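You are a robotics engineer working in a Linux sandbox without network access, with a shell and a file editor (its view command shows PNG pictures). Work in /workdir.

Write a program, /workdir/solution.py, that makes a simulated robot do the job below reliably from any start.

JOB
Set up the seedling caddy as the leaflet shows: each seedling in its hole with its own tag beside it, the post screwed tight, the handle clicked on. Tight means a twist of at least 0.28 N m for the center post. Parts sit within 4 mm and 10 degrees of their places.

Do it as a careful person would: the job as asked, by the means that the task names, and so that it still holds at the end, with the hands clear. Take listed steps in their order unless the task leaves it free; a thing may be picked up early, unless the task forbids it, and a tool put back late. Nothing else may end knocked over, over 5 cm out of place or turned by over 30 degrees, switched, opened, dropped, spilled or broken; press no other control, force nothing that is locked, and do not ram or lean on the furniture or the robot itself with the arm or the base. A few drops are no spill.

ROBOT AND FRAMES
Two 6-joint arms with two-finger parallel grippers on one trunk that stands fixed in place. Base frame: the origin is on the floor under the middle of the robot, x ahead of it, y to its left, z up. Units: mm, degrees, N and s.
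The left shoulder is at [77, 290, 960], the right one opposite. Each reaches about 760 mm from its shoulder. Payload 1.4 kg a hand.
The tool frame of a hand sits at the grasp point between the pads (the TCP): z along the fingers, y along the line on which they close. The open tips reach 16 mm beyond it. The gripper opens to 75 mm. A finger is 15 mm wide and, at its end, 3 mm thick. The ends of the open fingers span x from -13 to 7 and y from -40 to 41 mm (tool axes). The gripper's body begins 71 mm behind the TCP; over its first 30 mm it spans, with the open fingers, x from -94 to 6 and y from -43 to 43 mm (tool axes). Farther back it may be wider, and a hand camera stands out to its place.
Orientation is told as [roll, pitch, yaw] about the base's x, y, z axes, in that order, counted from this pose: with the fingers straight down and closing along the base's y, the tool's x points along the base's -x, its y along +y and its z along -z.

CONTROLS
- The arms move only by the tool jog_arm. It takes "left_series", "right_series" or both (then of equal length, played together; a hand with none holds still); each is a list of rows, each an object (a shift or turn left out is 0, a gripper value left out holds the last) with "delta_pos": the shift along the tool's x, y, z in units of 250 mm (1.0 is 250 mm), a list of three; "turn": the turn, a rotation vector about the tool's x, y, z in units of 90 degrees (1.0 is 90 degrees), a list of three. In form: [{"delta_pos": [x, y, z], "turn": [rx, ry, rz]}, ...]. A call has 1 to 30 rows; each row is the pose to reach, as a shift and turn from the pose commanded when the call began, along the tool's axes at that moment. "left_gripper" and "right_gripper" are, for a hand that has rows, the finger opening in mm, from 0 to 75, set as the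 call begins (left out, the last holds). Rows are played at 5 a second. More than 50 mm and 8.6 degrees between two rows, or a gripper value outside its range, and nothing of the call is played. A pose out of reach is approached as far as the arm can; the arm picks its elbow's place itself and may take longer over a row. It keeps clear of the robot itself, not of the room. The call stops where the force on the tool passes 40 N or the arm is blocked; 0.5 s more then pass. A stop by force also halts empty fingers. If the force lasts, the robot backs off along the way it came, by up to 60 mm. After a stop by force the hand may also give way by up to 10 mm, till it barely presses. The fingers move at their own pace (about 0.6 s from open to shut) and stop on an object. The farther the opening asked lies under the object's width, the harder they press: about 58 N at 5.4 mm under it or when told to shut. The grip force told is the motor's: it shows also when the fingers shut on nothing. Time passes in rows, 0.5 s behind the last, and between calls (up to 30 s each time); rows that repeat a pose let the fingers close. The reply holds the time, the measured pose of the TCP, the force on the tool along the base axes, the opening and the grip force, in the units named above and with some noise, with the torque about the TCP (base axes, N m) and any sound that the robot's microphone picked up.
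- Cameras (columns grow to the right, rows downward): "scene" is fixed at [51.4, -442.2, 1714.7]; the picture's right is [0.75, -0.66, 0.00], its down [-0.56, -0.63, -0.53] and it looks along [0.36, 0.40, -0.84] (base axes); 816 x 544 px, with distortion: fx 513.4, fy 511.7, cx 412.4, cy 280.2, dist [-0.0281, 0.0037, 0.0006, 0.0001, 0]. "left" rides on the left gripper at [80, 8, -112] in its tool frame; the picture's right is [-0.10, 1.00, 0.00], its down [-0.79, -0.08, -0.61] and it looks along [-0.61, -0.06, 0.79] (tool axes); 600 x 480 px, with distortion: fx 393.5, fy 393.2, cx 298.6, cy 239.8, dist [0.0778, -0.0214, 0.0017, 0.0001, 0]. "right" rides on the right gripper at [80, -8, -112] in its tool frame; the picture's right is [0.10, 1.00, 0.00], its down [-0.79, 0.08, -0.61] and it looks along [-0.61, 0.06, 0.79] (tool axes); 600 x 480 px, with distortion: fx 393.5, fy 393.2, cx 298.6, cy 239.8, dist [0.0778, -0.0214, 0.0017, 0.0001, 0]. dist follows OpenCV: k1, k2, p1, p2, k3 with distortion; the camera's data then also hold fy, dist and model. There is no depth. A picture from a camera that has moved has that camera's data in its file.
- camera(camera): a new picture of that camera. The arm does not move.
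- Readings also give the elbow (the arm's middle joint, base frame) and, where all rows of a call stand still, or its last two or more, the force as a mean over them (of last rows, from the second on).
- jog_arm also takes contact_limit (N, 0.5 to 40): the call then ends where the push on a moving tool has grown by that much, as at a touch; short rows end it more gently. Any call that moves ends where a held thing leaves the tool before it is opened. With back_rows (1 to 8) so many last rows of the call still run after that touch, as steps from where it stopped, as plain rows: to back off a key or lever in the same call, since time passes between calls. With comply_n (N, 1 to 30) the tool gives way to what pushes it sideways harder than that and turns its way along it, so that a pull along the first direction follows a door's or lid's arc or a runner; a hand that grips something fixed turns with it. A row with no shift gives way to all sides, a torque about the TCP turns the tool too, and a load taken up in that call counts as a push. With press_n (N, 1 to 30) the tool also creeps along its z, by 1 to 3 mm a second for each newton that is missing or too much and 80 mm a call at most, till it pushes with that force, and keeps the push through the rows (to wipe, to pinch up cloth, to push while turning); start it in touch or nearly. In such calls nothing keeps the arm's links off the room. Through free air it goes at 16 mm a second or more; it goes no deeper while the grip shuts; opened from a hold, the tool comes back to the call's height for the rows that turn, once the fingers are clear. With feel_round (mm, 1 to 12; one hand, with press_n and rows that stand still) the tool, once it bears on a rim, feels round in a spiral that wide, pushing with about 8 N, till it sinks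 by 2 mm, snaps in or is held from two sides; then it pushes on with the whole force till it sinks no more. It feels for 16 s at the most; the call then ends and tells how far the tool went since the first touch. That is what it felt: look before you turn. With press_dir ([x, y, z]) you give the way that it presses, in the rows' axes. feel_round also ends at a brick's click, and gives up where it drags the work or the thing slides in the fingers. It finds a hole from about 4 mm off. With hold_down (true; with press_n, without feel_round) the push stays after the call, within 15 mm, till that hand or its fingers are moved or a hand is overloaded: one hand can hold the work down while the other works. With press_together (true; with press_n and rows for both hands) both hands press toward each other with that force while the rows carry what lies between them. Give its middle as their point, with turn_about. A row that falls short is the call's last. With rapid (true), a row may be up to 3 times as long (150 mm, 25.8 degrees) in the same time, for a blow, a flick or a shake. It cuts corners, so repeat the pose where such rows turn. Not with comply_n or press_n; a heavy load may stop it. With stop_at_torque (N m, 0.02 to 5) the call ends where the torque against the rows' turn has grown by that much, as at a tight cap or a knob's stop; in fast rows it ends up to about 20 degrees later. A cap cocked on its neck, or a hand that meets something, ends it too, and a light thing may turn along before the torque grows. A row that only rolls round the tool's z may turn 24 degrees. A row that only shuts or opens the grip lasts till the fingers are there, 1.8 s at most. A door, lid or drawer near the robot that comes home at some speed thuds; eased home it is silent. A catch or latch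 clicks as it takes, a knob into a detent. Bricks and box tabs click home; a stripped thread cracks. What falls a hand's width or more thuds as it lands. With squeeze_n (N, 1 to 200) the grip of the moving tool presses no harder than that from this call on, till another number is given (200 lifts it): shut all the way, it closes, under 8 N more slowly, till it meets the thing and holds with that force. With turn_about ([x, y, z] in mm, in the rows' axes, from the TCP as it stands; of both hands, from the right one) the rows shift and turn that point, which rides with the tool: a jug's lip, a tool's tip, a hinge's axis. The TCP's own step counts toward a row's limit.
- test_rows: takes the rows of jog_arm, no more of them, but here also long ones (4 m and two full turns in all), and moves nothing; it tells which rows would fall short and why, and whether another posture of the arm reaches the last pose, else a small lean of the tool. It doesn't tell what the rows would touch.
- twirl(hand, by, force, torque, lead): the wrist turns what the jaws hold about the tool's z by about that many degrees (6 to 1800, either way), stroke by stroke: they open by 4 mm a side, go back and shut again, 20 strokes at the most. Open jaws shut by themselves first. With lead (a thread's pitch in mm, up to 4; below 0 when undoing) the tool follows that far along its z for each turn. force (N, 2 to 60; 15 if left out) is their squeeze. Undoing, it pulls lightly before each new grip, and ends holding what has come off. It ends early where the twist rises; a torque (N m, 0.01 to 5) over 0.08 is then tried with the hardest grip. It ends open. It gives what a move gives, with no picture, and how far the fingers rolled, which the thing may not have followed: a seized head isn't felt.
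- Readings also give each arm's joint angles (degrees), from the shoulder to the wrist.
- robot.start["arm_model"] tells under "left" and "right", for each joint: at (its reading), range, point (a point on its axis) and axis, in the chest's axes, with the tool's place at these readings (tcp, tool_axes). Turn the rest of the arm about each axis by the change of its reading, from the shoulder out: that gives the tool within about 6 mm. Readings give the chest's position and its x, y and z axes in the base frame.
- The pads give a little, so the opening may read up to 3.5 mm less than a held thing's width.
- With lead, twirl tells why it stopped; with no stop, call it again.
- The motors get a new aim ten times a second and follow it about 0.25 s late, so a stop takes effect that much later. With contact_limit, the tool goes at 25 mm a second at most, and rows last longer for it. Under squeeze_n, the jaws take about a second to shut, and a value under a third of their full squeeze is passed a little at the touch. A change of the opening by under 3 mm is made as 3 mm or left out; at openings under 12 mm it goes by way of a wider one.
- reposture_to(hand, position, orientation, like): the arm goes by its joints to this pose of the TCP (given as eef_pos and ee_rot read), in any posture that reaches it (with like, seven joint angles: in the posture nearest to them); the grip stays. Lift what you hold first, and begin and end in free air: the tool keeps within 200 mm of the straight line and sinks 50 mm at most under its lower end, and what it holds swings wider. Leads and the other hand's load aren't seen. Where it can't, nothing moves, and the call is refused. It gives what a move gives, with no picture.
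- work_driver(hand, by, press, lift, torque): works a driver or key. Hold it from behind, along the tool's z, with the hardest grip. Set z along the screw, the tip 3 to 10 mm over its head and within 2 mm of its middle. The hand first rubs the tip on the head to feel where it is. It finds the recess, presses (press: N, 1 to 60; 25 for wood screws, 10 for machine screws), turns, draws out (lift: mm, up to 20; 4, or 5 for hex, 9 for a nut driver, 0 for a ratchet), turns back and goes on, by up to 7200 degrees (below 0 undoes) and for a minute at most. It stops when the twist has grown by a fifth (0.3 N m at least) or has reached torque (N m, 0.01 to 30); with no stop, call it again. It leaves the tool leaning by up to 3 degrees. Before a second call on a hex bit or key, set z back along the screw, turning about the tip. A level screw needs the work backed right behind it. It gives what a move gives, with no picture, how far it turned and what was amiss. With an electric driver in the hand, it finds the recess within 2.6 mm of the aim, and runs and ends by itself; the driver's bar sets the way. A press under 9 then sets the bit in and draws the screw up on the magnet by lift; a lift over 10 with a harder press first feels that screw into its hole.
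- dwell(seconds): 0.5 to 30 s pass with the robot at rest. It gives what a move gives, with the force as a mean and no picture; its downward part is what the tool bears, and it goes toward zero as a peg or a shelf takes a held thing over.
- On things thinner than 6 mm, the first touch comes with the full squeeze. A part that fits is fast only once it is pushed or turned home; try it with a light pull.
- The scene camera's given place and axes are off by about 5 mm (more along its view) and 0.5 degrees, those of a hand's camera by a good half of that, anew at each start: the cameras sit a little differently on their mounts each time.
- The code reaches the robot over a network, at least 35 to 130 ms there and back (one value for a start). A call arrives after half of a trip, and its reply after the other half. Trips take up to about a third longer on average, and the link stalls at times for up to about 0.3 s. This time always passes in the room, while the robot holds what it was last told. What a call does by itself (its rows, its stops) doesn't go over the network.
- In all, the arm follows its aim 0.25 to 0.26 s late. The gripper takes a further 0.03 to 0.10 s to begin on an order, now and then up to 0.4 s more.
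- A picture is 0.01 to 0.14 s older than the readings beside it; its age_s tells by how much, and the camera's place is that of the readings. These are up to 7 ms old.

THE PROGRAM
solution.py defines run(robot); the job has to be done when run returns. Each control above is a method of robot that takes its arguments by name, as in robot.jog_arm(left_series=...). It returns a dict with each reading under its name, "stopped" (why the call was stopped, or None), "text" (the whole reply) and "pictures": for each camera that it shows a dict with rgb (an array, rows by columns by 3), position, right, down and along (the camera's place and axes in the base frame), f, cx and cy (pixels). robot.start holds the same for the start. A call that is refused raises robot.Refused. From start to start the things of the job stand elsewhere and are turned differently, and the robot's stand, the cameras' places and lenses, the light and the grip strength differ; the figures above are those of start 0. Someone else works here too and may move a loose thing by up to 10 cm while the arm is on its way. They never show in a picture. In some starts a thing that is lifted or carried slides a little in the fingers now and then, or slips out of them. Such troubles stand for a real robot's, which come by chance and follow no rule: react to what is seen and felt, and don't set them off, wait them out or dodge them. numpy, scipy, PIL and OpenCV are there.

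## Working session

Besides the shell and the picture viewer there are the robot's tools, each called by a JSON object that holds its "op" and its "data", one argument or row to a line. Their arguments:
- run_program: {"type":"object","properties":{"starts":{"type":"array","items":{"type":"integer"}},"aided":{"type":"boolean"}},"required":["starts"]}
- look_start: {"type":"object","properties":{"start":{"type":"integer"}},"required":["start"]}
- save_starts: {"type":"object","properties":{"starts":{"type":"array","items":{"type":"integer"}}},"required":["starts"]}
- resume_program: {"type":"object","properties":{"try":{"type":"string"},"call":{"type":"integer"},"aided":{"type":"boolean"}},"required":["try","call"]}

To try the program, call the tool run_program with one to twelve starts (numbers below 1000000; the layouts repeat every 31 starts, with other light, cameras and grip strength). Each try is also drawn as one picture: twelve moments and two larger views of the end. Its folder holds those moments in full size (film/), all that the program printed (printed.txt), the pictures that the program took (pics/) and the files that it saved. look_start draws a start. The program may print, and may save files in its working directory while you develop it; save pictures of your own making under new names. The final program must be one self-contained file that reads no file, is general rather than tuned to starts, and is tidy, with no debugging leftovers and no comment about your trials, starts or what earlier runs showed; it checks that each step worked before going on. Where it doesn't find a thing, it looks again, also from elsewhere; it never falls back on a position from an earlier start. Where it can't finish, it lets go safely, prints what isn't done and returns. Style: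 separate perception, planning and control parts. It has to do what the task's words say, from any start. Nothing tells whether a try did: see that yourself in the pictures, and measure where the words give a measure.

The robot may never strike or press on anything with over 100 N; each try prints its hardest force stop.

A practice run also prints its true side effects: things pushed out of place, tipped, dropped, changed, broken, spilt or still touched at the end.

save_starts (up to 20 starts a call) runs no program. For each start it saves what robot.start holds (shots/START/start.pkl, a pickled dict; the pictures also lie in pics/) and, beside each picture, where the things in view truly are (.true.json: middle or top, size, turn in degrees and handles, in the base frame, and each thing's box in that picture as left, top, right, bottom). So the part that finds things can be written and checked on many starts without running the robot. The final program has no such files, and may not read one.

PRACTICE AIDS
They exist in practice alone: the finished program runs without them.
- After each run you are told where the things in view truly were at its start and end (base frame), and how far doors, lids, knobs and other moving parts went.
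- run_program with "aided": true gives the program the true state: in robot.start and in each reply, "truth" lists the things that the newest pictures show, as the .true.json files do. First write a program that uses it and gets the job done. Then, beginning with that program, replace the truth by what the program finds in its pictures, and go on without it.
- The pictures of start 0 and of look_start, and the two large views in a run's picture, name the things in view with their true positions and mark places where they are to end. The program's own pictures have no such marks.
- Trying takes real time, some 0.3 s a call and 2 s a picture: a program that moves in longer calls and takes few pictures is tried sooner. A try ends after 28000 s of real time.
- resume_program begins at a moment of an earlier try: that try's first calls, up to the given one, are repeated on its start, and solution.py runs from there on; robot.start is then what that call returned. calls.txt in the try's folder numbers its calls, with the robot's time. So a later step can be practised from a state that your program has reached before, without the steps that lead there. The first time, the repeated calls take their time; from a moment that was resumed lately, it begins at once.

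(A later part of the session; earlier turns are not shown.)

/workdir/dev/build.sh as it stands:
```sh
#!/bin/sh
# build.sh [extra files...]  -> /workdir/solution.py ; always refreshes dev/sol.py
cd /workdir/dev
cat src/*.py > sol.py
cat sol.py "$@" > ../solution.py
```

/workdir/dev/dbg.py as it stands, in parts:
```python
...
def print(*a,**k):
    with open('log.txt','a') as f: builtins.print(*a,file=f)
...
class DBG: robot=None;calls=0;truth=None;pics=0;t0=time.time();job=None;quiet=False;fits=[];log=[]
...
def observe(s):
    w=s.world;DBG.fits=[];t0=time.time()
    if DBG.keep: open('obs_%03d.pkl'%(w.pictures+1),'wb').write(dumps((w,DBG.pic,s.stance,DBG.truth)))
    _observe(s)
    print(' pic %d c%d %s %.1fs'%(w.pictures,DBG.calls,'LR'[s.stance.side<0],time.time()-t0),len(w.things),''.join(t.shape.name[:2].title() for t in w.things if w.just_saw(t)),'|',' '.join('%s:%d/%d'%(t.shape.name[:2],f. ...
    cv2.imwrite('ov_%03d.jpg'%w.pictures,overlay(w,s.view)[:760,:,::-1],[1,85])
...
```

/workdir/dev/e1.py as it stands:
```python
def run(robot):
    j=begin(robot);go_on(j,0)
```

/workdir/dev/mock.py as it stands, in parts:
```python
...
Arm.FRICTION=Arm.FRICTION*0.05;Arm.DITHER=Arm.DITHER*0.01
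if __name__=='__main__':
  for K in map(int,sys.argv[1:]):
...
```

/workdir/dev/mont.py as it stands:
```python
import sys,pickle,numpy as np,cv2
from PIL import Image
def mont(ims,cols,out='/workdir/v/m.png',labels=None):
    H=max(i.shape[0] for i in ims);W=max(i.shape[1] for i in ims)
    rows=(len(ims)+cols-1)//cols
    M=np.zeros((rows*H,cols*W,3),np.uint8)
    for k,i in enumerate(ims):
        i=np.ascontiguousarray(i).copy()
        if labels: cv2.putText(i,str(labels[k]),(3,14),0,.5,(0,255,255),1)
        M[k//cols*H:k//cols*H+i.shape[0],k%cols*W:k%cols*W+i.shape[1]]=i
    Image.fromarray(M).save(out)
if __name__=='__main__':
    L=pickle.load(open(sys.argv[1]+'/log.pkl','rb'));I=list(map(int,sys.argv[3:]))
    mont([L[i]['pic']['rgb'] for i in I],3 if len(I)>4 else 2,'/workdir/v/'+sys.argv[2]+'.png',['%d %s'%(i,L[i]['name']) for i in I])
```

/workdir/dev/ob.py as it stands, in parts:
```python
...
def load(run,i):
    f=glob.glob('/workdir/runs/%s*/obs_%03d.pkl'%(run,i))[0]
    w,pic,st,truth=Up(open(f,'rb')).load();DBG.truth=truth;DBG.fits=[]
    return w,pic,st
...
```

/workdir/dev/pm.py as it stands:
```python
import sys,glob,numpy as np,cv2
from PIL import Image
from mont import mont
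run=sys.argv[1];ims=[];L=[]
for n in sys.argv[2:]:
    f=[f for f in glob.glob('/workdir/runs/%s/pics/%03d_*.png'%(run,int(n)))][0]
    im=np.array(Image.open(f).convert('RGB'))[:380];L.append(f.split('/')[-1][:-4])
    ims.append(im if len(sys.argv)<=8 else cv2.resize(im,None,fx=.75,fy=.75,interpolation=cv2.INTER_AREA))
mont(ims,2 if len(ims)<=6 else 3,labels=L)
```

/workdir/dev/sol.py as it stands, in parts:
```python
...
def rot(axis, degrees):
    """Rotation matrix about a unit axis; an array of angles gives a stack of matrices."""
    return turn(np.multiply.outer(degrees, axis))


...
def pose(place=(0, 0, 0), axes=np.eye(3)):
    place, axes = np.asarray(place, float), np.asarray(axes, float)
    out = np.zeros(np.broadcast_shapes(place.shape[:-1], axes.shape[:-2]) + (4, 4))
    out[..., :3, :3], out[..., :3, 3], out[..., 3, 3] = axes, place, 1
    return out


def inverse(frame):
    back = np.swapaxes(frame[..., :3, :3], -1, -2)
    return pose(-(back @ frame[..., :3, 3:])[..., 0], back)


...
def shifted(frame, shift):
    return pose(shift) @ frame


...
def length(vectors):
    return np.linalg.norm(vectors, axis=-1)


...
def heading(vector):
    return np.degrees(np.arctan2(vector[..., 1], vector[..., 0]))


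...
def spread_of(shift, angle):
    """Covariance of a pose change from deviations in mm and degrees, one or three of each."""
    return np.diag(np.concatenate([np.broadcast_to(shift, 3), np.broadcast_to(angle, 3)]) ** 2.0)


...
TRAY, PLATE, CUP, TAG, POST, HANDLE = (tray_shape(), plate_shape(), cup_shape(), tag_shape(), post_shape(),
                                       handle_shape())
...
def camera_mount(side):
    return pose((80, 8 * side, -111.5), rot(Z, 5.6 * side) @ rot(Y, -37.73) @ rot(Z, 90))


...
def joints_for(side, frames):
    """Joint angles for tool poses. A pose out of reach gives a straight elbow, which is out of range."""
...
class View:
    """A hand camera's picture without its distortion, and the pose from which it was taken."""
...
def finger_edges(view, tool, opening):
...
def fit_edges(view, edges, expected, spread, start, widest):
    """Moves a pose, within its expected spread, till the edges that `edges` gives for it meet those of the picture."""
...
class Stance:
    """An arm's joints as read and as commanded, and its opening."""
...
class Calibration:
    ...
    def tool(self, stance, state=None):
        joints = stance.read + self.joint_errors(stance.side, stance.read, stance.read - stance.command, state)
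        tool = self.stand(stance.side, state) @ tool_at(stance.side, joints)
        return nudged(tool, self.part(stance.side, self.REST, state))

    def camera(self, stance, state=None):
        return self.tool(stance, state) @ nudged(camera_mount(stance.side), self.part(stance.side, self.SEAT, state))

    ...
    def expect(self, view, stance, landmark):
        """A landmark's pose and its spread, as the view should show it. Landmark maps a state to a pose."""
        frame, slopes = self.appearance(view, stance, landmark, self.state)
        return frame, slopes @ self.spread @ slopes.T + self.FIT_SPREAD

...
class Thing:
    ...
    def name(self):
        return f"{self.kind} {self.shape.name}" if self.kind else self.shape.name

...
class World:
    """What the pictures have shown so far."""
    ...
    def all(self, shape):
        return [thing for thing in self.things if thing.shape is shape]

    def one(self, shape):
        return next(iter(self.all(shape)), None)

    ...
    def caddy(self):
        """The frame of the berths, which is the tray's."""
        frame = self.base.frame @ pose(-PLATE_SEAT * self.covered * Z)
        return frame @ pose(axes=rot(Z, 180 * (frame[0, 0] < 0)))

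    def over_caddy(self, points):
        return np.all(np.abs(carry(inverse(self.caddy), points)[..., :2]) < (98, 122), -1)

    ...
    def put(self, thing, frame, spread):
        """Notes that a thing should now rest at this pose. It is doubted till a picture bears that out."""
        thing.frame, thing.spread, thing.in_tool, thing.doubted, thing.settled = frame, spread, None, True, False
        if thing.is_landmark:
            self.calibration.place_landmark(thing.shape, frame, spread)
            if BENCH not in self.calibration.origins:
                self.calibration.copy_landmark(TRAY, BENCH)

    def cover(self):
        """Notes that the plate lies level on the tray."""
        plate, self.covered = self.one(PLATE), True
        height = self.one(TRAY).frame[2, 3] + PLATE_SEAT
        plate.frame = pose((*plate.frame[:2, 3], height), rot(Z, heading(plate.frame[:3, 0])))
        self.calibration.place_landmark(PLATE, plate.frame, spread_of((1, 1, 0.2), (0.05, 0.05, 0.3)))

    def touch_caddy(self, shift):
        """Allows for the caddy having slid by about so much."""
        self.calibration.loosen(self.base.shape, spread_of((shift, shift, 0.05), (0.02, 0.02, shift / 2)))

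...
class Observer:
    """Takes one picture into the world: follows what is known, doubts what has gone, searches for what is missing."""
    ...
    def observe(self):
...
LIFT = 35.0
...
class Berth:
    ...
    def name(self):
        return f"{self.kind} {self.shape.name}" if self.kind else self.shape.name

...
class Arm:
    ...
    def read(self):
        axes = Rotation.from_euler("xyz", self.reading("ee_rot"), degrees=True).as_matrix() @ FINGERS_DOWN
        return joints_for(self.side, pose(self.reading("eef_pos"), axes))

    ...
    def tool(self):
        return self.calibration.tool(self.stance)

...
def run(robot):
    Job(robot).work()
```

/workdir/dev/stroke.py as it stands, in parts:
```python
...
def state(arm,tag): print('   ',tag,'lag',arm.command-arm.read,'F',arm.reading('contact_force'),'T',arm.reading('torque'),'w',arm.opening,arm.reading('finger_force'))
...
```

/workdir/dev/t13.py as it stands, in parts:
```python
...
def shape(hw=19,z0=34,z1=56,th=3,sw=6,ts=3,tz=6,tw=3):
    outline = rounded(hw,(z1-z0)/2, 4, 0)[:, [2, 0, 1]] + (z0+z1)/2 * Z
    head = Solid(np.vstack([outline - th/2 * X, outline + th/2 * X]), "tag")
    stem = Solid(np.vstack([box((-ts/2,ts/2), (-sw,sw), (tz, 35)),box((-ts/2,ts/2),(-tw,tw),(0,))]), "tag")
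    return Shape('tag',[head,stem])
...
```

View /workdir/v/m.png

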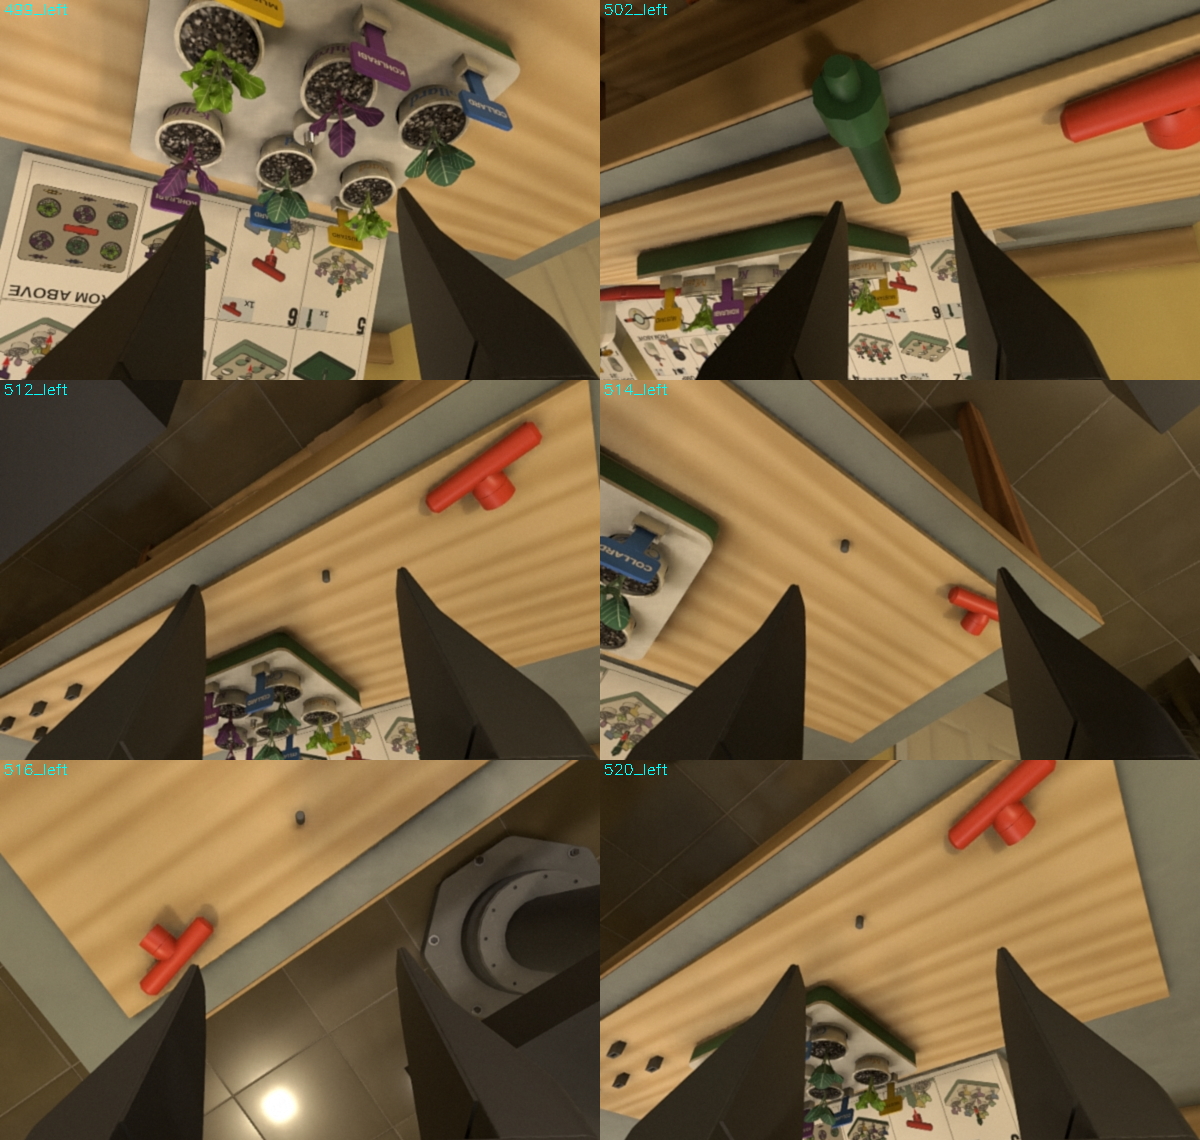

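```bash
cd /workdir/dev; ./build.sh dbg.py e1.py; python3 - <<'EOF'
import re
L=open('/workdir/runs/040_start215/calls.txt').read().split('\n')
import glob
P=sorted(glob.glob('/workdir/runs/040_start215/pics/*.png'))[3:]
C=[l for l in L if 'camera' in l]
for p,c in zip(P,C):
    if '502_' in p:
        i=int(c.split()[0]);print('\n'.join(L[i-3:i+12]))
EOF
cat lg.sh
```

```text
446 933.7 s jog_arm
447 939.8 s jog_arm
448 939.9 s camera
449 942.5 s jog_arm
450 944.3 s jog_arm
451 945.4 s jog_arm
452 947.8 s jog_arm
453 948.5 s jog_arm
454 950.3 s jog_arm
455 952.9 s jog_arm
456 955.0 s jog_arm
457 957.0 s jog_arm
458 957.1 s camera
459 961.2 s jog_arm
460 961.2 s camera
#!/bin/sh
# lg.sh RUN_START FIRSTSTEP [LASTSTEP] [pics]
f=$(ls /workdir/runs/$1*/log.txt 2>/dev/null || ls /workdir/runs/$1*/printed.txt)
awk -v a=$2 -v b=${3:-$2} '/^STEP/{p=($2>=a&&$2<=b)} p' $f | grep -v "^MARK" | { if [ -z "$4" ]; then grep -v "^ pic"; else cat; fi; } | sed 's/  */ /g' | uniq -c | sed 's/^ *1 //' | cut -c1-170
```

{"op": "run_program", "data": {
  "starts": [193,215],
  "aided": true
}}

```text
start 193: the program ran to its end; ended at 1516 s after 703 calls; force stops 0; side effects: none; picture: runs/041_start193/film.png
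truly, at the start (base frame, mm): cup plate middle [557.0, 289.0, 764.0], turned -83.0 degrees; collard seedling middle [660.0, -213.0, 794.0], turned 90.0 degrees; collard tag middle [459.0, -380.0, 778.0], turned -90.0 degrees; kohlrabi seedling middle [554.0, -210.0, 794.0], turned -100.0 degrees; kohlrabi tag middle [409.0, -380.0, 778.0], turned -90.0 degrees; mustard seedling middle [679.0, -339.0, 795.0], turned -70.0 degrees; mustard tag middle [409.0, -210.0, 778.0], turned -90.0 degrees; mustard seedling middle [601.0, -372.0, 795.0], turned -82.0 degrees; mustard tag middle [459.0, -295.0, 778.0], turned -90.0 degrees; collard seedling middle [554.0, -296.0, 794.0], turned -88.0 degrees; collard tag middle [459.0, -210.0, 778.0], turned -90.0 degrees; kohlrabi seedling middle [617.0, -522.0, 764.0], turned -2.0 degrees; kohlrabi tag middle [409.0, -295.0, 778.0], turned -90.0 degrees; center post middle [360.0, 196.0, 757.0], turned -104.0 degrees; carry handle middle [404.0, 364.0, 761.0], turned 94.0 degrees; caddy board middle [544.0, -20.0, 754.0], turned -90.0 degrees
truly, at the end (base frame, mm): cup plate middle [546.0, -14.0, 783.0], turned -91.0 degrees; collard tag middle [629.0, -15.0, 808.0], turned -91.0 degrees; kohlrabi seedling middle [588.0, -96.0, 798.0], turned 1.0 degrees; kohlrabi tag middle [627.0, -95.0, 808.0], turned -91.0 degrees; mustard tag middle [457.0, -92.0, 808.0], turned -91.0 degrees; mustard seedling middle [502.0, -93.0, 799.0], turned -85.0 degrees; collard seedling middle [590.0, -15.0, 798.0], turned 32.0 degrees; kohlrabi seedling middle [504.0, -14.0, 798.0], turned 77.0 degrees; center post middle [547.0, -14.0, 851.0], turned -99.0 degrees; carry handle middle [547.0, -14.0, 911.0], turned 88.0 degrees

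start 215: the program ran to its end; ended at 1315 s after 598 calls; force stops 0; side effects: none; picture: runs/041_start215/film.png
truly, at the start (base frame, mm): cup plate middle [543.0, 523.0, 764.0], turned -173.0 degrees; collard seedling middle [599.0, -10.0, 794.0], turned -100.0 degrees; collard tag middle [409.0, -180.0, 778.0], turned -90.0 degrees; kohlrabi seedling middle [521.0, 18.0, 794.0], turned 84.0 degrees; kohlrabi tag middle [359.0, -180.0, 778.0], turned -90.0 degrees; mustard seedling middle [599.0, -95.0, 795.0], turned -88.0 degrees; mustard tag middle [359.0, -10.0, 778.0], turned -90.0 degrees; mustard seedling middle [497.0, -213.0, 795.0], turned 12.0 degrees; mustard tag middle [409.0, -95.0, 778.0], turned -90.0 degrees; collard seedling middle [473.0, -132.0, 794.0], turned 153.0 degrees; collard tag middle [409.0, -10.0, 778.0], turned -90.0 degrees; kohlrabi seedling middle [608.0, -216.0, 794.0], turned -26.0 degrees; kohlrabi tag middle [359.0, -95.0, 778.0], turned -90.0 degrees; center post middle [309.0, 416.0, 757.0], turned 166.0 degrees; carry handle middle [346.0, 541.0, 761.0], turned -78.0 degrees; caddy board middle [494.0, 180.0, 754.0], turned -90.0 degrees
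truly, at the end (base frame, mm): cup plate middle [516.0, 183.0, 783.0], turned 89.0 degrees; collard seedling middle [472.0, 263.0, 798.0], turned -120.0 degrees; collard tag middle [601.0, 182.0, 808.0], turned -91.0 degrees; kohlrabi seedling middle [471.0, 185.0, 798.0], turned 120.0 degrees; kohlrabi tag middle [600.0, 102.0, 808.0], turned -90.0 degrees; mustard seedling middle [559.0, 264.0, 799.0], turned -101.0 degrees; mustard tag middle [602.0, 262.0, 808.0], turned -90.0 degrees; mustard seedling middle [471.0, 103.0, 799.0], turned 134.0 degrees; mustard tag middle [427.0, 105.0, 808.0], turned -91.0 degrees; collard seedling middle [559.0, 182.0, 798.0], turned -141.0 degrees; collard tag middle [432.0, 265.0, 808.0], turned -91.0 degrees; kohlrabi seedling middle [559.0, 104.0, 798.0], turned -56.0 degrees; kohlrabi tag middle [428.0, 185.0, 808.0], turned -91.0 degrees; center post middle [515.0, 183.0, 851.0], turned -156.0 degrees; carry handle middle [515.0, 183.0, 911.0], turned 88.0 degrees
```

```bash
cd /workdir/runs; cat 040_start193/pics/457_right.json; echo; grep -E "Trouble|FAILED|   ! " 041_start193/log.txt 041_start215/log.txt | grep -v "torque grew\|'snap'" | cut -c1-200; cd ../dev; ./lg.sh 041_start193 1 2 pics | head -60; cat ob.py
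```

```text
{"position": [514.3, -179.6, 940.5], "right": [-0.8334, -0.5526, -0.0018], "down": [-0.4135, 0.6213, 0.6656], "along": [-0.3668, 0.5555, -0.7463], "f": 393.5, "cx": 298.6, "cy": 239.8, "fy": 393.2, "dist": [0.0778, -0.0214, 0.0017, 0.0001, 0], "model": "radial", "age_s": 0.053}
041_start193/log.txt:Trouble: the post has slid in the fingers
STEP 1 lay the plate on the tray t=69 real 46
 pic 16 c37 L 0.4s 16 TrHaSePlPo | tr:176/178 pl:372/374 se:13/19 
 pic 17 c39 L 0.2s 16 TrSeSeSeSe | tr:135/140 
 pic 18 c42 L 0.3s 16 TrPlSe | tr:42/51 pl:296/314 
PLAN t=82 plate L cost 1.0 tilt 35>35 az -42>-49 [ 0. 0. 30.] 
 before plate seen [ -6.72 308.97 10.69] yaw 7.0 tilt 0.1 true [ -7. 309. 14.] yaw -83.0 tilt 0 err [ 0.27 -0.02 0.19]
 pic 19 c50 L 0.2s 16 TrPlSeSe | tr:42/53 pl:185/209 
 width 23.1 56.7 [-0.62 -0.03 0.86 0.07 -0.22 -0.01]
 held plate seen [-12.46 308.5 37.09] yaw 6.9 tilt 1.5 true [-13. 309. 41.] yaw -83.0 tilt 2 err [ 0.63 -0.48 -0.41]
 pic 20 c52 L 0.2s 16 PlSeSe | pl:169/208 
 peck [0. 0.] [-0.33 1.83] 8.1 [0.6, -0.4, 0.4]
 down [ 0.59 1.03 -0.74] [1.4, -1.2, 1.1]
 pic 21 c63 L 0.2s 16 SePlSeSe | pl:301/314 
 after plate seen [ 0.61 0.25 29.9 ] yaw 0.4 tilt 0.2 true [ 0. 0. 33.] yaw -90.0 tilt 0 err [0.6 0.24 0.4 ]
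STEP 2 bring the caddy within reach t=126 real 92
 pic 22 c67 R 0.1s 16 Pl | pl:285/306 
PLAN t=140 plate R cost 0.7 tilt 30>30 az 11>11 [-53.18 0.62 30. ] 
 before plate seen [-0.45 -0.06 29.96] yaw 0.3 tilt 0.0 true [ 0. 0. 33.] yaw -90.0 tilt 0 err [-0.45 -0.06 0.46]
 pic 23 c82 R 0.2s 16 SePl | pl:288/308 
 dragged [-53.18 -0.25 0. ]
 plate seen [-48.3 -0.78 30.04] yaw -2.7 tilt 0.0 true [-49. -1. 33.] yaw -93.0 tilt 0 err [0.7 0.22 0.54]
import glob,sys
exec(open('/workdir/dev/sol.py').read()+open('/workdir/dev/dbg.py').read().replace('Observer.observe=observe',''))
from mont import mont
def load(run,i):
    f=glob.glob('/workdir/runs/%s*/obs_%03d.pkl'%(run,i))[0]
    w,pic,st,truth=Up(open(f,'rb')).load();DBG.truth=truth;DBG.fits=[]
    return w,pic,st
def replay(run,i):
    w,pic,st=load(run,i);v=View(pic);o=Observer(w,v,st);o.observe();return w,v,o
def base_img(v):
    im=np.clip(v.rgb,0,255).astype(np.uint8).copy();im[~v.free]//=2;im[~v.free,2]+=40;return im
def zoomfit(v,P,N,colour,size=700,z=None,reach=4,gain=1):
    u=v.pixels(P);lo=np.maximum(u.min(0)-12,0).astype(int);hi=np.minimum(u.max(0)+12,v.size).astype(int)
    z=z or min(8,size/max(hi-lo))
    im=cv2.resize(np.clip(v.rgb*gain,0,255).astype(np.uint8)[lo[1]:hi[1],lo[0]:hi[0]],None,fx=z,fy=z,interpolation=cv2.INTER_CUBIC)
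    o,f=nearest_edges(v,u,N,np.full(len(u),float(reach)),colour)
    for a,n,oo,ff in zip(u,N,o,f):
        c=tuple(np.round((a-lo+.5)*z-.5).astype(int).tolist())
        cv2.circle(im,c,2,(0,255,255) if ff and abs(oo)<1.2 else (255,0,255) if ff else (255,0,0),-1)
        if ff: cv2.line(im,c,tuple(np.round((a+n*oo-lo+.5)*z-.5).astype(int).tolist()),(255,255,255),1)
    return im
def zoom(w,v,t,**k): return zoomfit(v,*edges_of(v,t.shape,t.frame,w.solids([t])),**k)
print=builtins.print
```

```bash
cd /workdir/dev; python3 pm.py 040_start193 048 052 060 062 073 079 086 090 093 103 106 115 120 127 130 134 143 146
```

```text
(no output)
```

View /workdir/v/m.png

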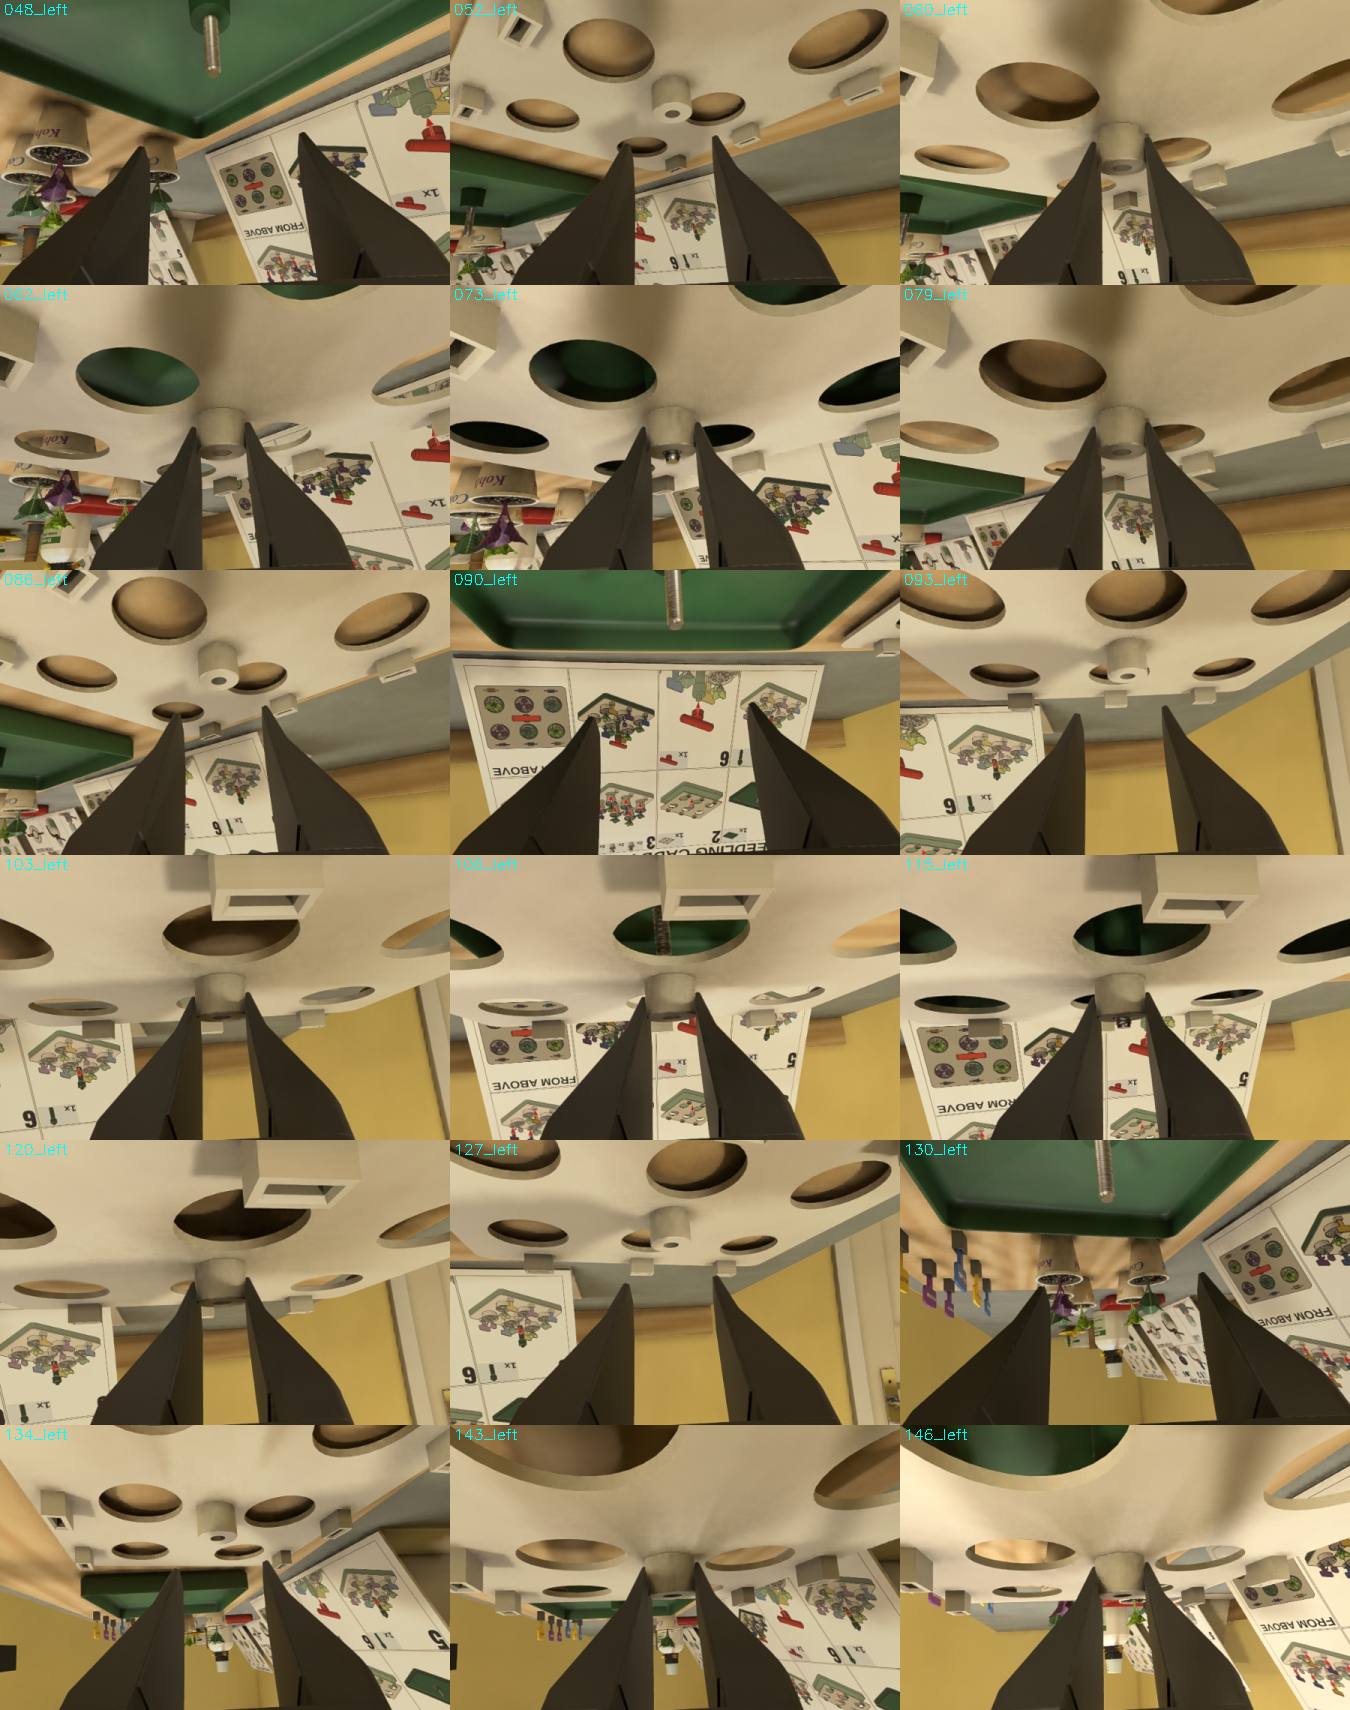

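```bash
cd /workdir/dev; cat > semi.py <<'EOF'
"""Perception-only replay of a clean run.  semi.py RUN [LASTPIC]"""
from ob import *
import json
from PIL import Image
def pics(run):
    for f in sorted(glob.glob('/workdir/runs/%s/pics/*.png'%run))[3:]:
        p=json.load(open(f[:-3]+'json'));p['rgb']=np.array(Image.open(f).convert('RGB'));n=f.split('/')[-1][:-4]
        side=1 if 'left' in n else -1
        axes=Rotation.from_matrix(np.column_stack([p[k] for k in('right','down','along')])).as_matrix()
        yield int(n[:3]),side,p,joints_for(side,pose(p['position'],axes)@inverse(camera_mount(side)))
OPEN={75:None,62.4:None,40.2:None,48.5:CUP,23.1:PLATE}
def semi(run,last=999,cb=None):
    w=World();held=None
    for n,side,p,q in pics(run):
        if n>last: break
        v=View(p);best=(-1,75)
        for o in OPEN:
            st=Stance(side,q,q,o);v.frame=w.calibration.camera(st)
            f=fit_edges(v,lambda tool:finger_edges(v,tool,o),*w.calibration.expect(v,st,functools.partial(w.calibration.tool,st)),None,6 if w.finger_fits[side] else 30)
            best=max(best,(f.agreed,o))
        o=best[1] if w.finger_fits[side]>=3 else 75;st=Stance(side,q,q,o);tool=w.calibration.tool(st)
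        if OPEN[o] and not held:
            held=min(w.all(OPEN[o]),key=lambda t:length(t.middle-tool[:3,3]))
            held.in_tool=held.taken=held.gripped=held.sighted=inverse(shifted(tool,-(LIFT-5)*Z))@held.frame
        elif held and not OPEN[o]:
            f=held.frame;on=w.over_caddy(held.middle)
            z=(780 if on else 761) if held.shape is PLATE else (754 if on else 750)
            w.put(held,pose((*f[:2,3],z),rot(Z,heading(f[:3,0]))),spread_of((4,4,1.5),(2,2,3)));rel=held;held=None;w.touch_caddy(.6)
        DBG.fits=[];ob=Observer(w,View(p),st);ob.observe()
        pl=w.one(PLATE)
        if pl and not w.covered and not pl.held and not pl.doubted and w.over_caddy(pl.middle): w.cover()
        print(n,'LR'[side<0],o,'base',w.caddy[:3,3],'%.1f'%heading(w.caddy[:3,0]),' '.join('%s:%d/%d'%(t.shape.name[:2],f.agreed,f.seen) for t,f in DBG.fits if f.seen>12 and (t.held or t.is_landmark or f.quality<.7)),
              ('HELD %s tilt %.1f'%((inverse(w.caddy)@held.frame)[:3,3],held.tilt)+' DOUBT'*held.doubted) if held else '')
        if cb: cb(n,w,ob)
    return w
if __name__=='__main__':
    w=semi(sys.argv[1],int(sys.argv[2]))
    for s in (1,-1): print(w.calibration.state[30*(s<0):][:24])
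EOF
./build.sh; python3 semi.py 040_start193 165
```

```text
8 R 75 base [562.62 -17.33 750.  ] 0.1  
10 R 75 base [561.22 -17.39 750.01] 0.0 tr:203/209 
13 R 75 base [560.29 -12.59 750.  ] 0.9 tr:194/201 
15 R 75 base [561.43 -11.7  750.  ] 0.9 tr:207/209 
18 R 75 base [561.71 -10.73 750.  ] 1.2 tr:155/164 pl:28/28 
21 R 75 base [561.69 -10.69 750.  ] 1.2 tr:74/75 
23 R 75 base [561.69 -10.69 750.  ] 1.2  
26 R 75 base [561.93 -11.24 750.  ] 1.0 tr:123/128 se:23/36 
28 R 75 base [561.89 -11.3  750.01] 0.9 tr:76/84 
32 L 75 base [564.21 -18.24 750.  ] 0.3 tr:219/226 pl:95/100 
35 L 75 base [563.04 -16.04 750.01] 0.8 tr:139/165 
38 L 75 base [563.42 -16.87 750.01] 0.7 tr:198/210 pl:82/91 
40 L 75 base [563.85 -16.92 750.01] 0.7 tr:170/170 
43 L 75 base [563.9  -16.3  750.02] 0.7 tr:59/60 pl:325/327 
45 L 75 base [564.03 -16.51 750.01] 0.8 tr:67/67 pl:357/371 
48 L 75 base [564.11 -16.26 750.01] 0.7 tr:134/141 
52 L 40.2 base [564.13 -16.06 750.01] 0.7 tr:54/64 pl:282/299 se:11/18 
60 L 23.1 base [564.18 -15.99 750.01] 0.8 tr:52/58 pl:171/216 pl:171/216 HELD [-11.75 307.56  38.99] tilt 1.3
62 L 23.1 base [564.18 -15.99 750.01] 0.8 pl:160/218 pl:160/218 HELD [-4.3   2.64 77.7 ] tilt 1.5
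73 L 23.1 base [564.18 -15.99 750.01] 0.8 tr:0/13 pl:102/216 pl:173/216 HELD [ 1.52  0.36 36.26] tilt 0.2
79 L 23.1 base [564.19 -15.99 750.01] 0.8 tr:30/32 pl:173/216 HELD [ 28.5  298.47  27.49] tilt 0.7
86 L 40.2 base [565.38 -16.49 750.02] 0.8 tr:61/62 pl:263/281 
90 L 75 base [564.58 -15.86 750.03] 0.8 tr:131/134 pl:33/37 
93 L 40.2 base [564.43 -16.02 750.03] 0.8 pl:252/299 
103 L 23.1 base [564.43 -16.02 750.03] 0.8 pl:26/117 pl:123/150 HELD [ 20.2  297.14  34.74] tilt 1.8
106 L 23.1 base [564.43 -16.02 750.03] 0.8 pl:109/150 pl:111/151 HELD [-5.23  0.95 74.96] tilt 1.8
115 L 23.1 base [564.43 -16.02 750.03] 0.8 pl:127/144 HELD [ 2.15  1.25 36.75] tilt 0.2
120 L 23.1 base [564.43 -16.02 750.03] 0.8 pl:128/144 HELD [ 24.19 298.45  23.52] tilt 1.7
127 L 40.2 base [562.29 -14.38 750.05] 1.0 pl:252/290 
130 L 75 base [560.93 -15.38 750.03] 0.7 tr:135/140 
134 L 40.2 base [560.69 -15.88 750.02] 0.7 pl:297/314 
143 L 23.1 base [560.69 -15.88 750.02] 0.7 pl:109/123 HELD [ 28.18 295.64  41.16] tilt 0.8
146 L 23.1 base [560.69 -15.88 750.02] 0.7 pl:107/123 HELD [-1.82  2.49 80.65] tilt 0.9
158 L 40.2 base [560.59 -12.93 750.  ] 0.7 pl:278/300 se:11/17 se:7/13 
163 R 40.2 base [560.34 -12.76 749.98] 0.7 pl:297/314 
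[-0.99 -0.94  0.32  0.32 -1.38  4.21  0.    1.73  0.24  4.44  6.62  0.   -4.6   2.25 -4.88  0.03 -0.61  0.   -2.75  0.67  1.44 -0.11  0.07 -0.03]
[ 0.17  0.01 -0.69  0.54 -1.72 -0.71  0.    1.55  0.28  4.9   6.72  0.    1.77 -3.29 -5.62 -0.22 -1.14  0.    4.26  2.03 -2.83 -0.24  0.19 -0.1 ]
```

```bash
cd /workdir/dev; python3 semi.py 040_start193 470 | tail -n +35 | cut -c1-170
```

```text
163 R 40.2 base [560.34 -12.76 749.98] 0.7 pl:297/314 
177 R 40.2 base [513.84 -18.52 750.02] -0.4 pl:17/291 pl:51/280 
180 R 62.4 base [513.84 -18.52 750.02] -0.4 se:10/32 se:52/85 se:51/84 
185 R 75 base [513.84 -18.52 750.02] -0.4  
189 R 62.4 base [513.84 -18.52 750.02] -0.4  
198 R 40.2 base [513.84 -18.52 750.02] -0.4 se:64/106 se:66/106 se:5/109 se:9/110 
200 R 23.1 base [513.84 -18.52 780.02] -0.4 pl:18/120 pl:30/127 HELD [ 0.  0. 30.] tilt 0.0 DOUBT
212 R 62.4 base [513.43 -16.34 749.66] -0.3 pl:114/159 
215 R 62.4 base [513.14 -17.14 749.98] -0.3 pl:154/209 po:8/20 po:8/20 
222 R 48.5 base [513.1  -17.07 750.17] -0.3 pl:93/114 po:15/27 po:14/30 se:49/136 se:67/147 HELD [  45.98 -273.04   29.62] tilt 0.4 DOUBT
225 R 23.1 base [513.01 -16.98 750.3 ] -0.2 pl:128/135 se:31/119 se:40/120 HELD [44.98 -0.04 45.5 ] tilt 0.9 DOUBT
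233 R 62.4 base [512.94 -17.08 750.4 ] -0.1 pl:144/165 
236 R 62.4 base [512.94 -17.08 750.4 ] -0.1 se:74/109 se:76/110 
242 R 40.2 base [512.94 -17.08 750.4 ] -0.1 se:5/116 se:5/116 
246 R 40.2 base [513.02 -17.07 750.4 ] -0.1 pl:45/49 
252 R 62.4 base [513.07 -17.06 750.47] -0.2 pl:60/72 
255 R 62.4 base [513.15 -17.51 750.41] -0.2 pl:220/232 
262 R 23.1 base [512.8  -16.4  751.77] -0.0 pl:41/163 pl:132/199 po:5/30 po:6/30 se:6/73 se:7/75 se:20/50 se:23/38 HELD [ 0.  0. 30.] tilt 0.1
264 R 23.1 base [676.44  49.85 766.59] -52.1 pl:19/99 pl:21/65 se:0/20 se:0/20 HELD [ 0.  0. 30.] tilt 0.4 DOUBT
275 R 62.4 base [676.33  50.05 750.  ] -52.1 pl:36/172 pl:36/170 se:0/29 se:0/29 
277 R 62.4 base [676.33  50.05 750.  ] -52.1 pl:18/102 pl:20/106 
282 R 23.1 base [676.34  50.03 779.99] -52.1 pl:13/64 pl:22/72 se:16/75 se:17/75 HELD [ 0. -0. 30.] tilt 0.0 DOUBT
285 R 23.1 base [345.34 291.42 807.21] -19.9 pl:6/15 po:14/31 po:17/31 HELD [ 0.  0. 30.] tilt 0.9 DOUBT
293 R 62.4 base [345.31 290.97 750.  ] -19.9 pl:13/79 
298 L 62.4 base [345.31 290.97 750.  ] -19.9 se:9/95 
310 L 75 base [345.31 290.97 750.  ] -19.9 pl:8/88 se:10/56 se:15/54 
314 L 62.4 base [345.31 290.97 750.  ] -19.9 pl:9/48 
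320 L 23.1 base [345.31 290.97 780.  ] -19.9 pl:2/25 pl:5/36 se:0/23 se:2/14 se:9/65 se:14/52 HELD [-0.  0. 30.] tilt 0.0 DOUBT
322 L 23.1 base [ 289.81 -104.6   791.99] 51.7 pl:1/22 pl:7/39 se:22/89 se:24/89 HELD [-0.  0. 30.] tilt 0.7 DOUBT
333 L 62.4 base [ 289.47 -104.54  750.  ] 51.7 pl:6/53 
336 R 62.4 base [ 289.47 -104.54  750.  ] 51.7  
345 R 48.5 base [ 289.47 -104.54  750.  ] 51.7 se:64/146 se:93/156 HELD [  -9.01 -410.31   30.2 ] tilt 0.4 DOUBT
347 R 48.5 base [ 289.47 -104.54  750.  ] 51.7 se:46/143 se:64/136 HELD [ -15.25 -330.88    7.48] tilt 1.3 DOUBT
350 R 48.5 base [ 289.47 -104.54  750.  ] 51.7 se:35/110 se:45/112 HELD [ -14.81 -333.77   -9.39] tilt 1.6 DOUBT
356 R 48.5 base [ 289.47 -104.54  750.  ] 51.7 pl:5/26 se:41/144 se:65/152 HELD [ -16.15 -323.55    7.28] tilt 0.6 DOUBT
359 R 48.5 base [ 289.47 -104.54  750.  ] 51.7 se:39/111 se:66/119 HELD [ -15.76 -331.98   -9.62] tilt 1.2 DOUBT
363 R 48.5 base [ 289.47 -104.54  750.  ] 51.7 se:36/137 se:57/129 HELD [  82.06 -251.96    1.82] tilt 0.6 DOUBT
366 R 48.5 base [ 289.47 -104.54  750.  ] 51.7 se:40/106 se:46/104 HELD [  84.74 -257.96  -10.64] tilt 1.9 DOUBT
370 R 62.4 base [ 289.47 -104.54  750.  ] 51.7 ta:11/20 ta:11/20 
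372 R 62.4 base [ 289.47 -104.54  750.  ] 51.7 pl:3/17 
381 R 23.1 base [ 289.47 -104.54  780.  ] 51.7 se:13/63 se:10/66 se:58/84 se:56/84 HELD [-0.  0. 30.] tilt 0.0 DOUBT
383 R 23.1 base [485.18  67.31 745.24] -7.5  HELD [ 0.  0. 30.] tilt 2.4 DOUBT
386 R 40.2 base [485.2   68.54 750.  ] -7.5 se:32/80 se:51/81 
391 R 40.2 base [485.2   68.54 750.  ] -7.5 se:22/107 se:22/45 
394 R 40.2 base [485.2   68.54 750.  ] -7.5 se:47/95 
399 R 40.2 base [485.2   68.54 750.  ] -7.5 se:34/122 se:27/128 
405 R 62.4 base [485.2   68.54 750.  ] -7.5  
407 R 62.4 base [485.2   68.54 750.  ] -7.5  
416 R 23.1 base [485.2   68.54 780.  ] -7.5 se:11/63 se:27/65 ta:0/25 ta:0/25 HELD [-0.  0. 30.] tilt 0.0 DOUBT
418 R 23.1 base [487.77  66.76 755.25] -7.4 se:58/113 se:74/110 ta:0/29 ta:0/29 HELD [ 0.  0. 30.] tilt 1.0 DOUBT
421 R 23.1 base [484.4   65.38 737.51] -6.8 se:53/95 ta:0/23 ta:0/23 HELD [ 0.  0. 30.] tilt 0.9 DOUBT
425 R 23.1 base [ 335.48 -493.1   749.68] -66.8 se:8/76 se:9/76 HELD [-0. -0. 30.] tilt 3.6 DOUBT
427 R 23.1 base [ 335.17 -493.28  749.53] -66.8 se:5/73 se:6/75 HELD [ 0. -0. 30.] tilt 3.5 DOUBT
431 R 23.1 base [ 337.81 -497.36  727.05] -66.2 se:3/69 se:6/75 HELD [ 0. -0. 30.] tilt 3.5 DOUBT
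435 R 23.1 base [ 586.14 -584.68  744.75] -6.5 ta:9/19 ta:50/88 ta:42/88 HELD [-0. -0. 30.] tilt 3.0 DOUBT
438 R 23.1 base [ 585.15 -586.07  725.04] -6.7 ta:50/88 ta:53/83 HELD [-0.  0. 30.] tilt 2.9 DOUBT
442 R 62.4 base [ 585.02 -587.58  750.  ] -6.7 se:9/74 se:11/75 
445 R 62.4 base [ 585.02 -587.58  750.  ] -6.7 pl:2/71 se:0/31 se:0/31 
454 R 23.1 base [ 585.02 -587.58  780.  ] -6.7 pl:1/34 pl:5/96 se:10/62 se:32/53 HELD [-0.  0. 30.] tilt 0.0 DOUBT
457 R 23.1 base [556.18 144.59 781.76] -37.7 pl:15/27 pl:15/27 se:6/31 se:7/30 HELD [ 0.  0. 30.] tilt 0.9 DOUBT
465 R 62.4 base [556.65 144.7  750.  ] -37.7 se:11/37 se:25/39 
467 R 48.5 base [556.65 144.7  750.  ] -37.7 pl:8/18 HELD [  31.08 -183.57   33.47] tilt 1.7
[-0.99 -0.94  0.33  0.31 -1.38  4.21  0.    1.73  0.24  4.44  6.62  0.   -4.39  2.32 -4.92  0.04 -0.61  0.   -2.75  0.67  1.44 -0.11  0.06 -0.03]
[ 0.16 -0.01 -0.25  0.15 -1.78 -0.76  0.    1.58  0.29  5.03  6.73  0.    2.18 -3.21 -4.12 -0.22 -1.2   0.    4.17  2.08 -2.7  -0.22  0.2  -0.08]
```

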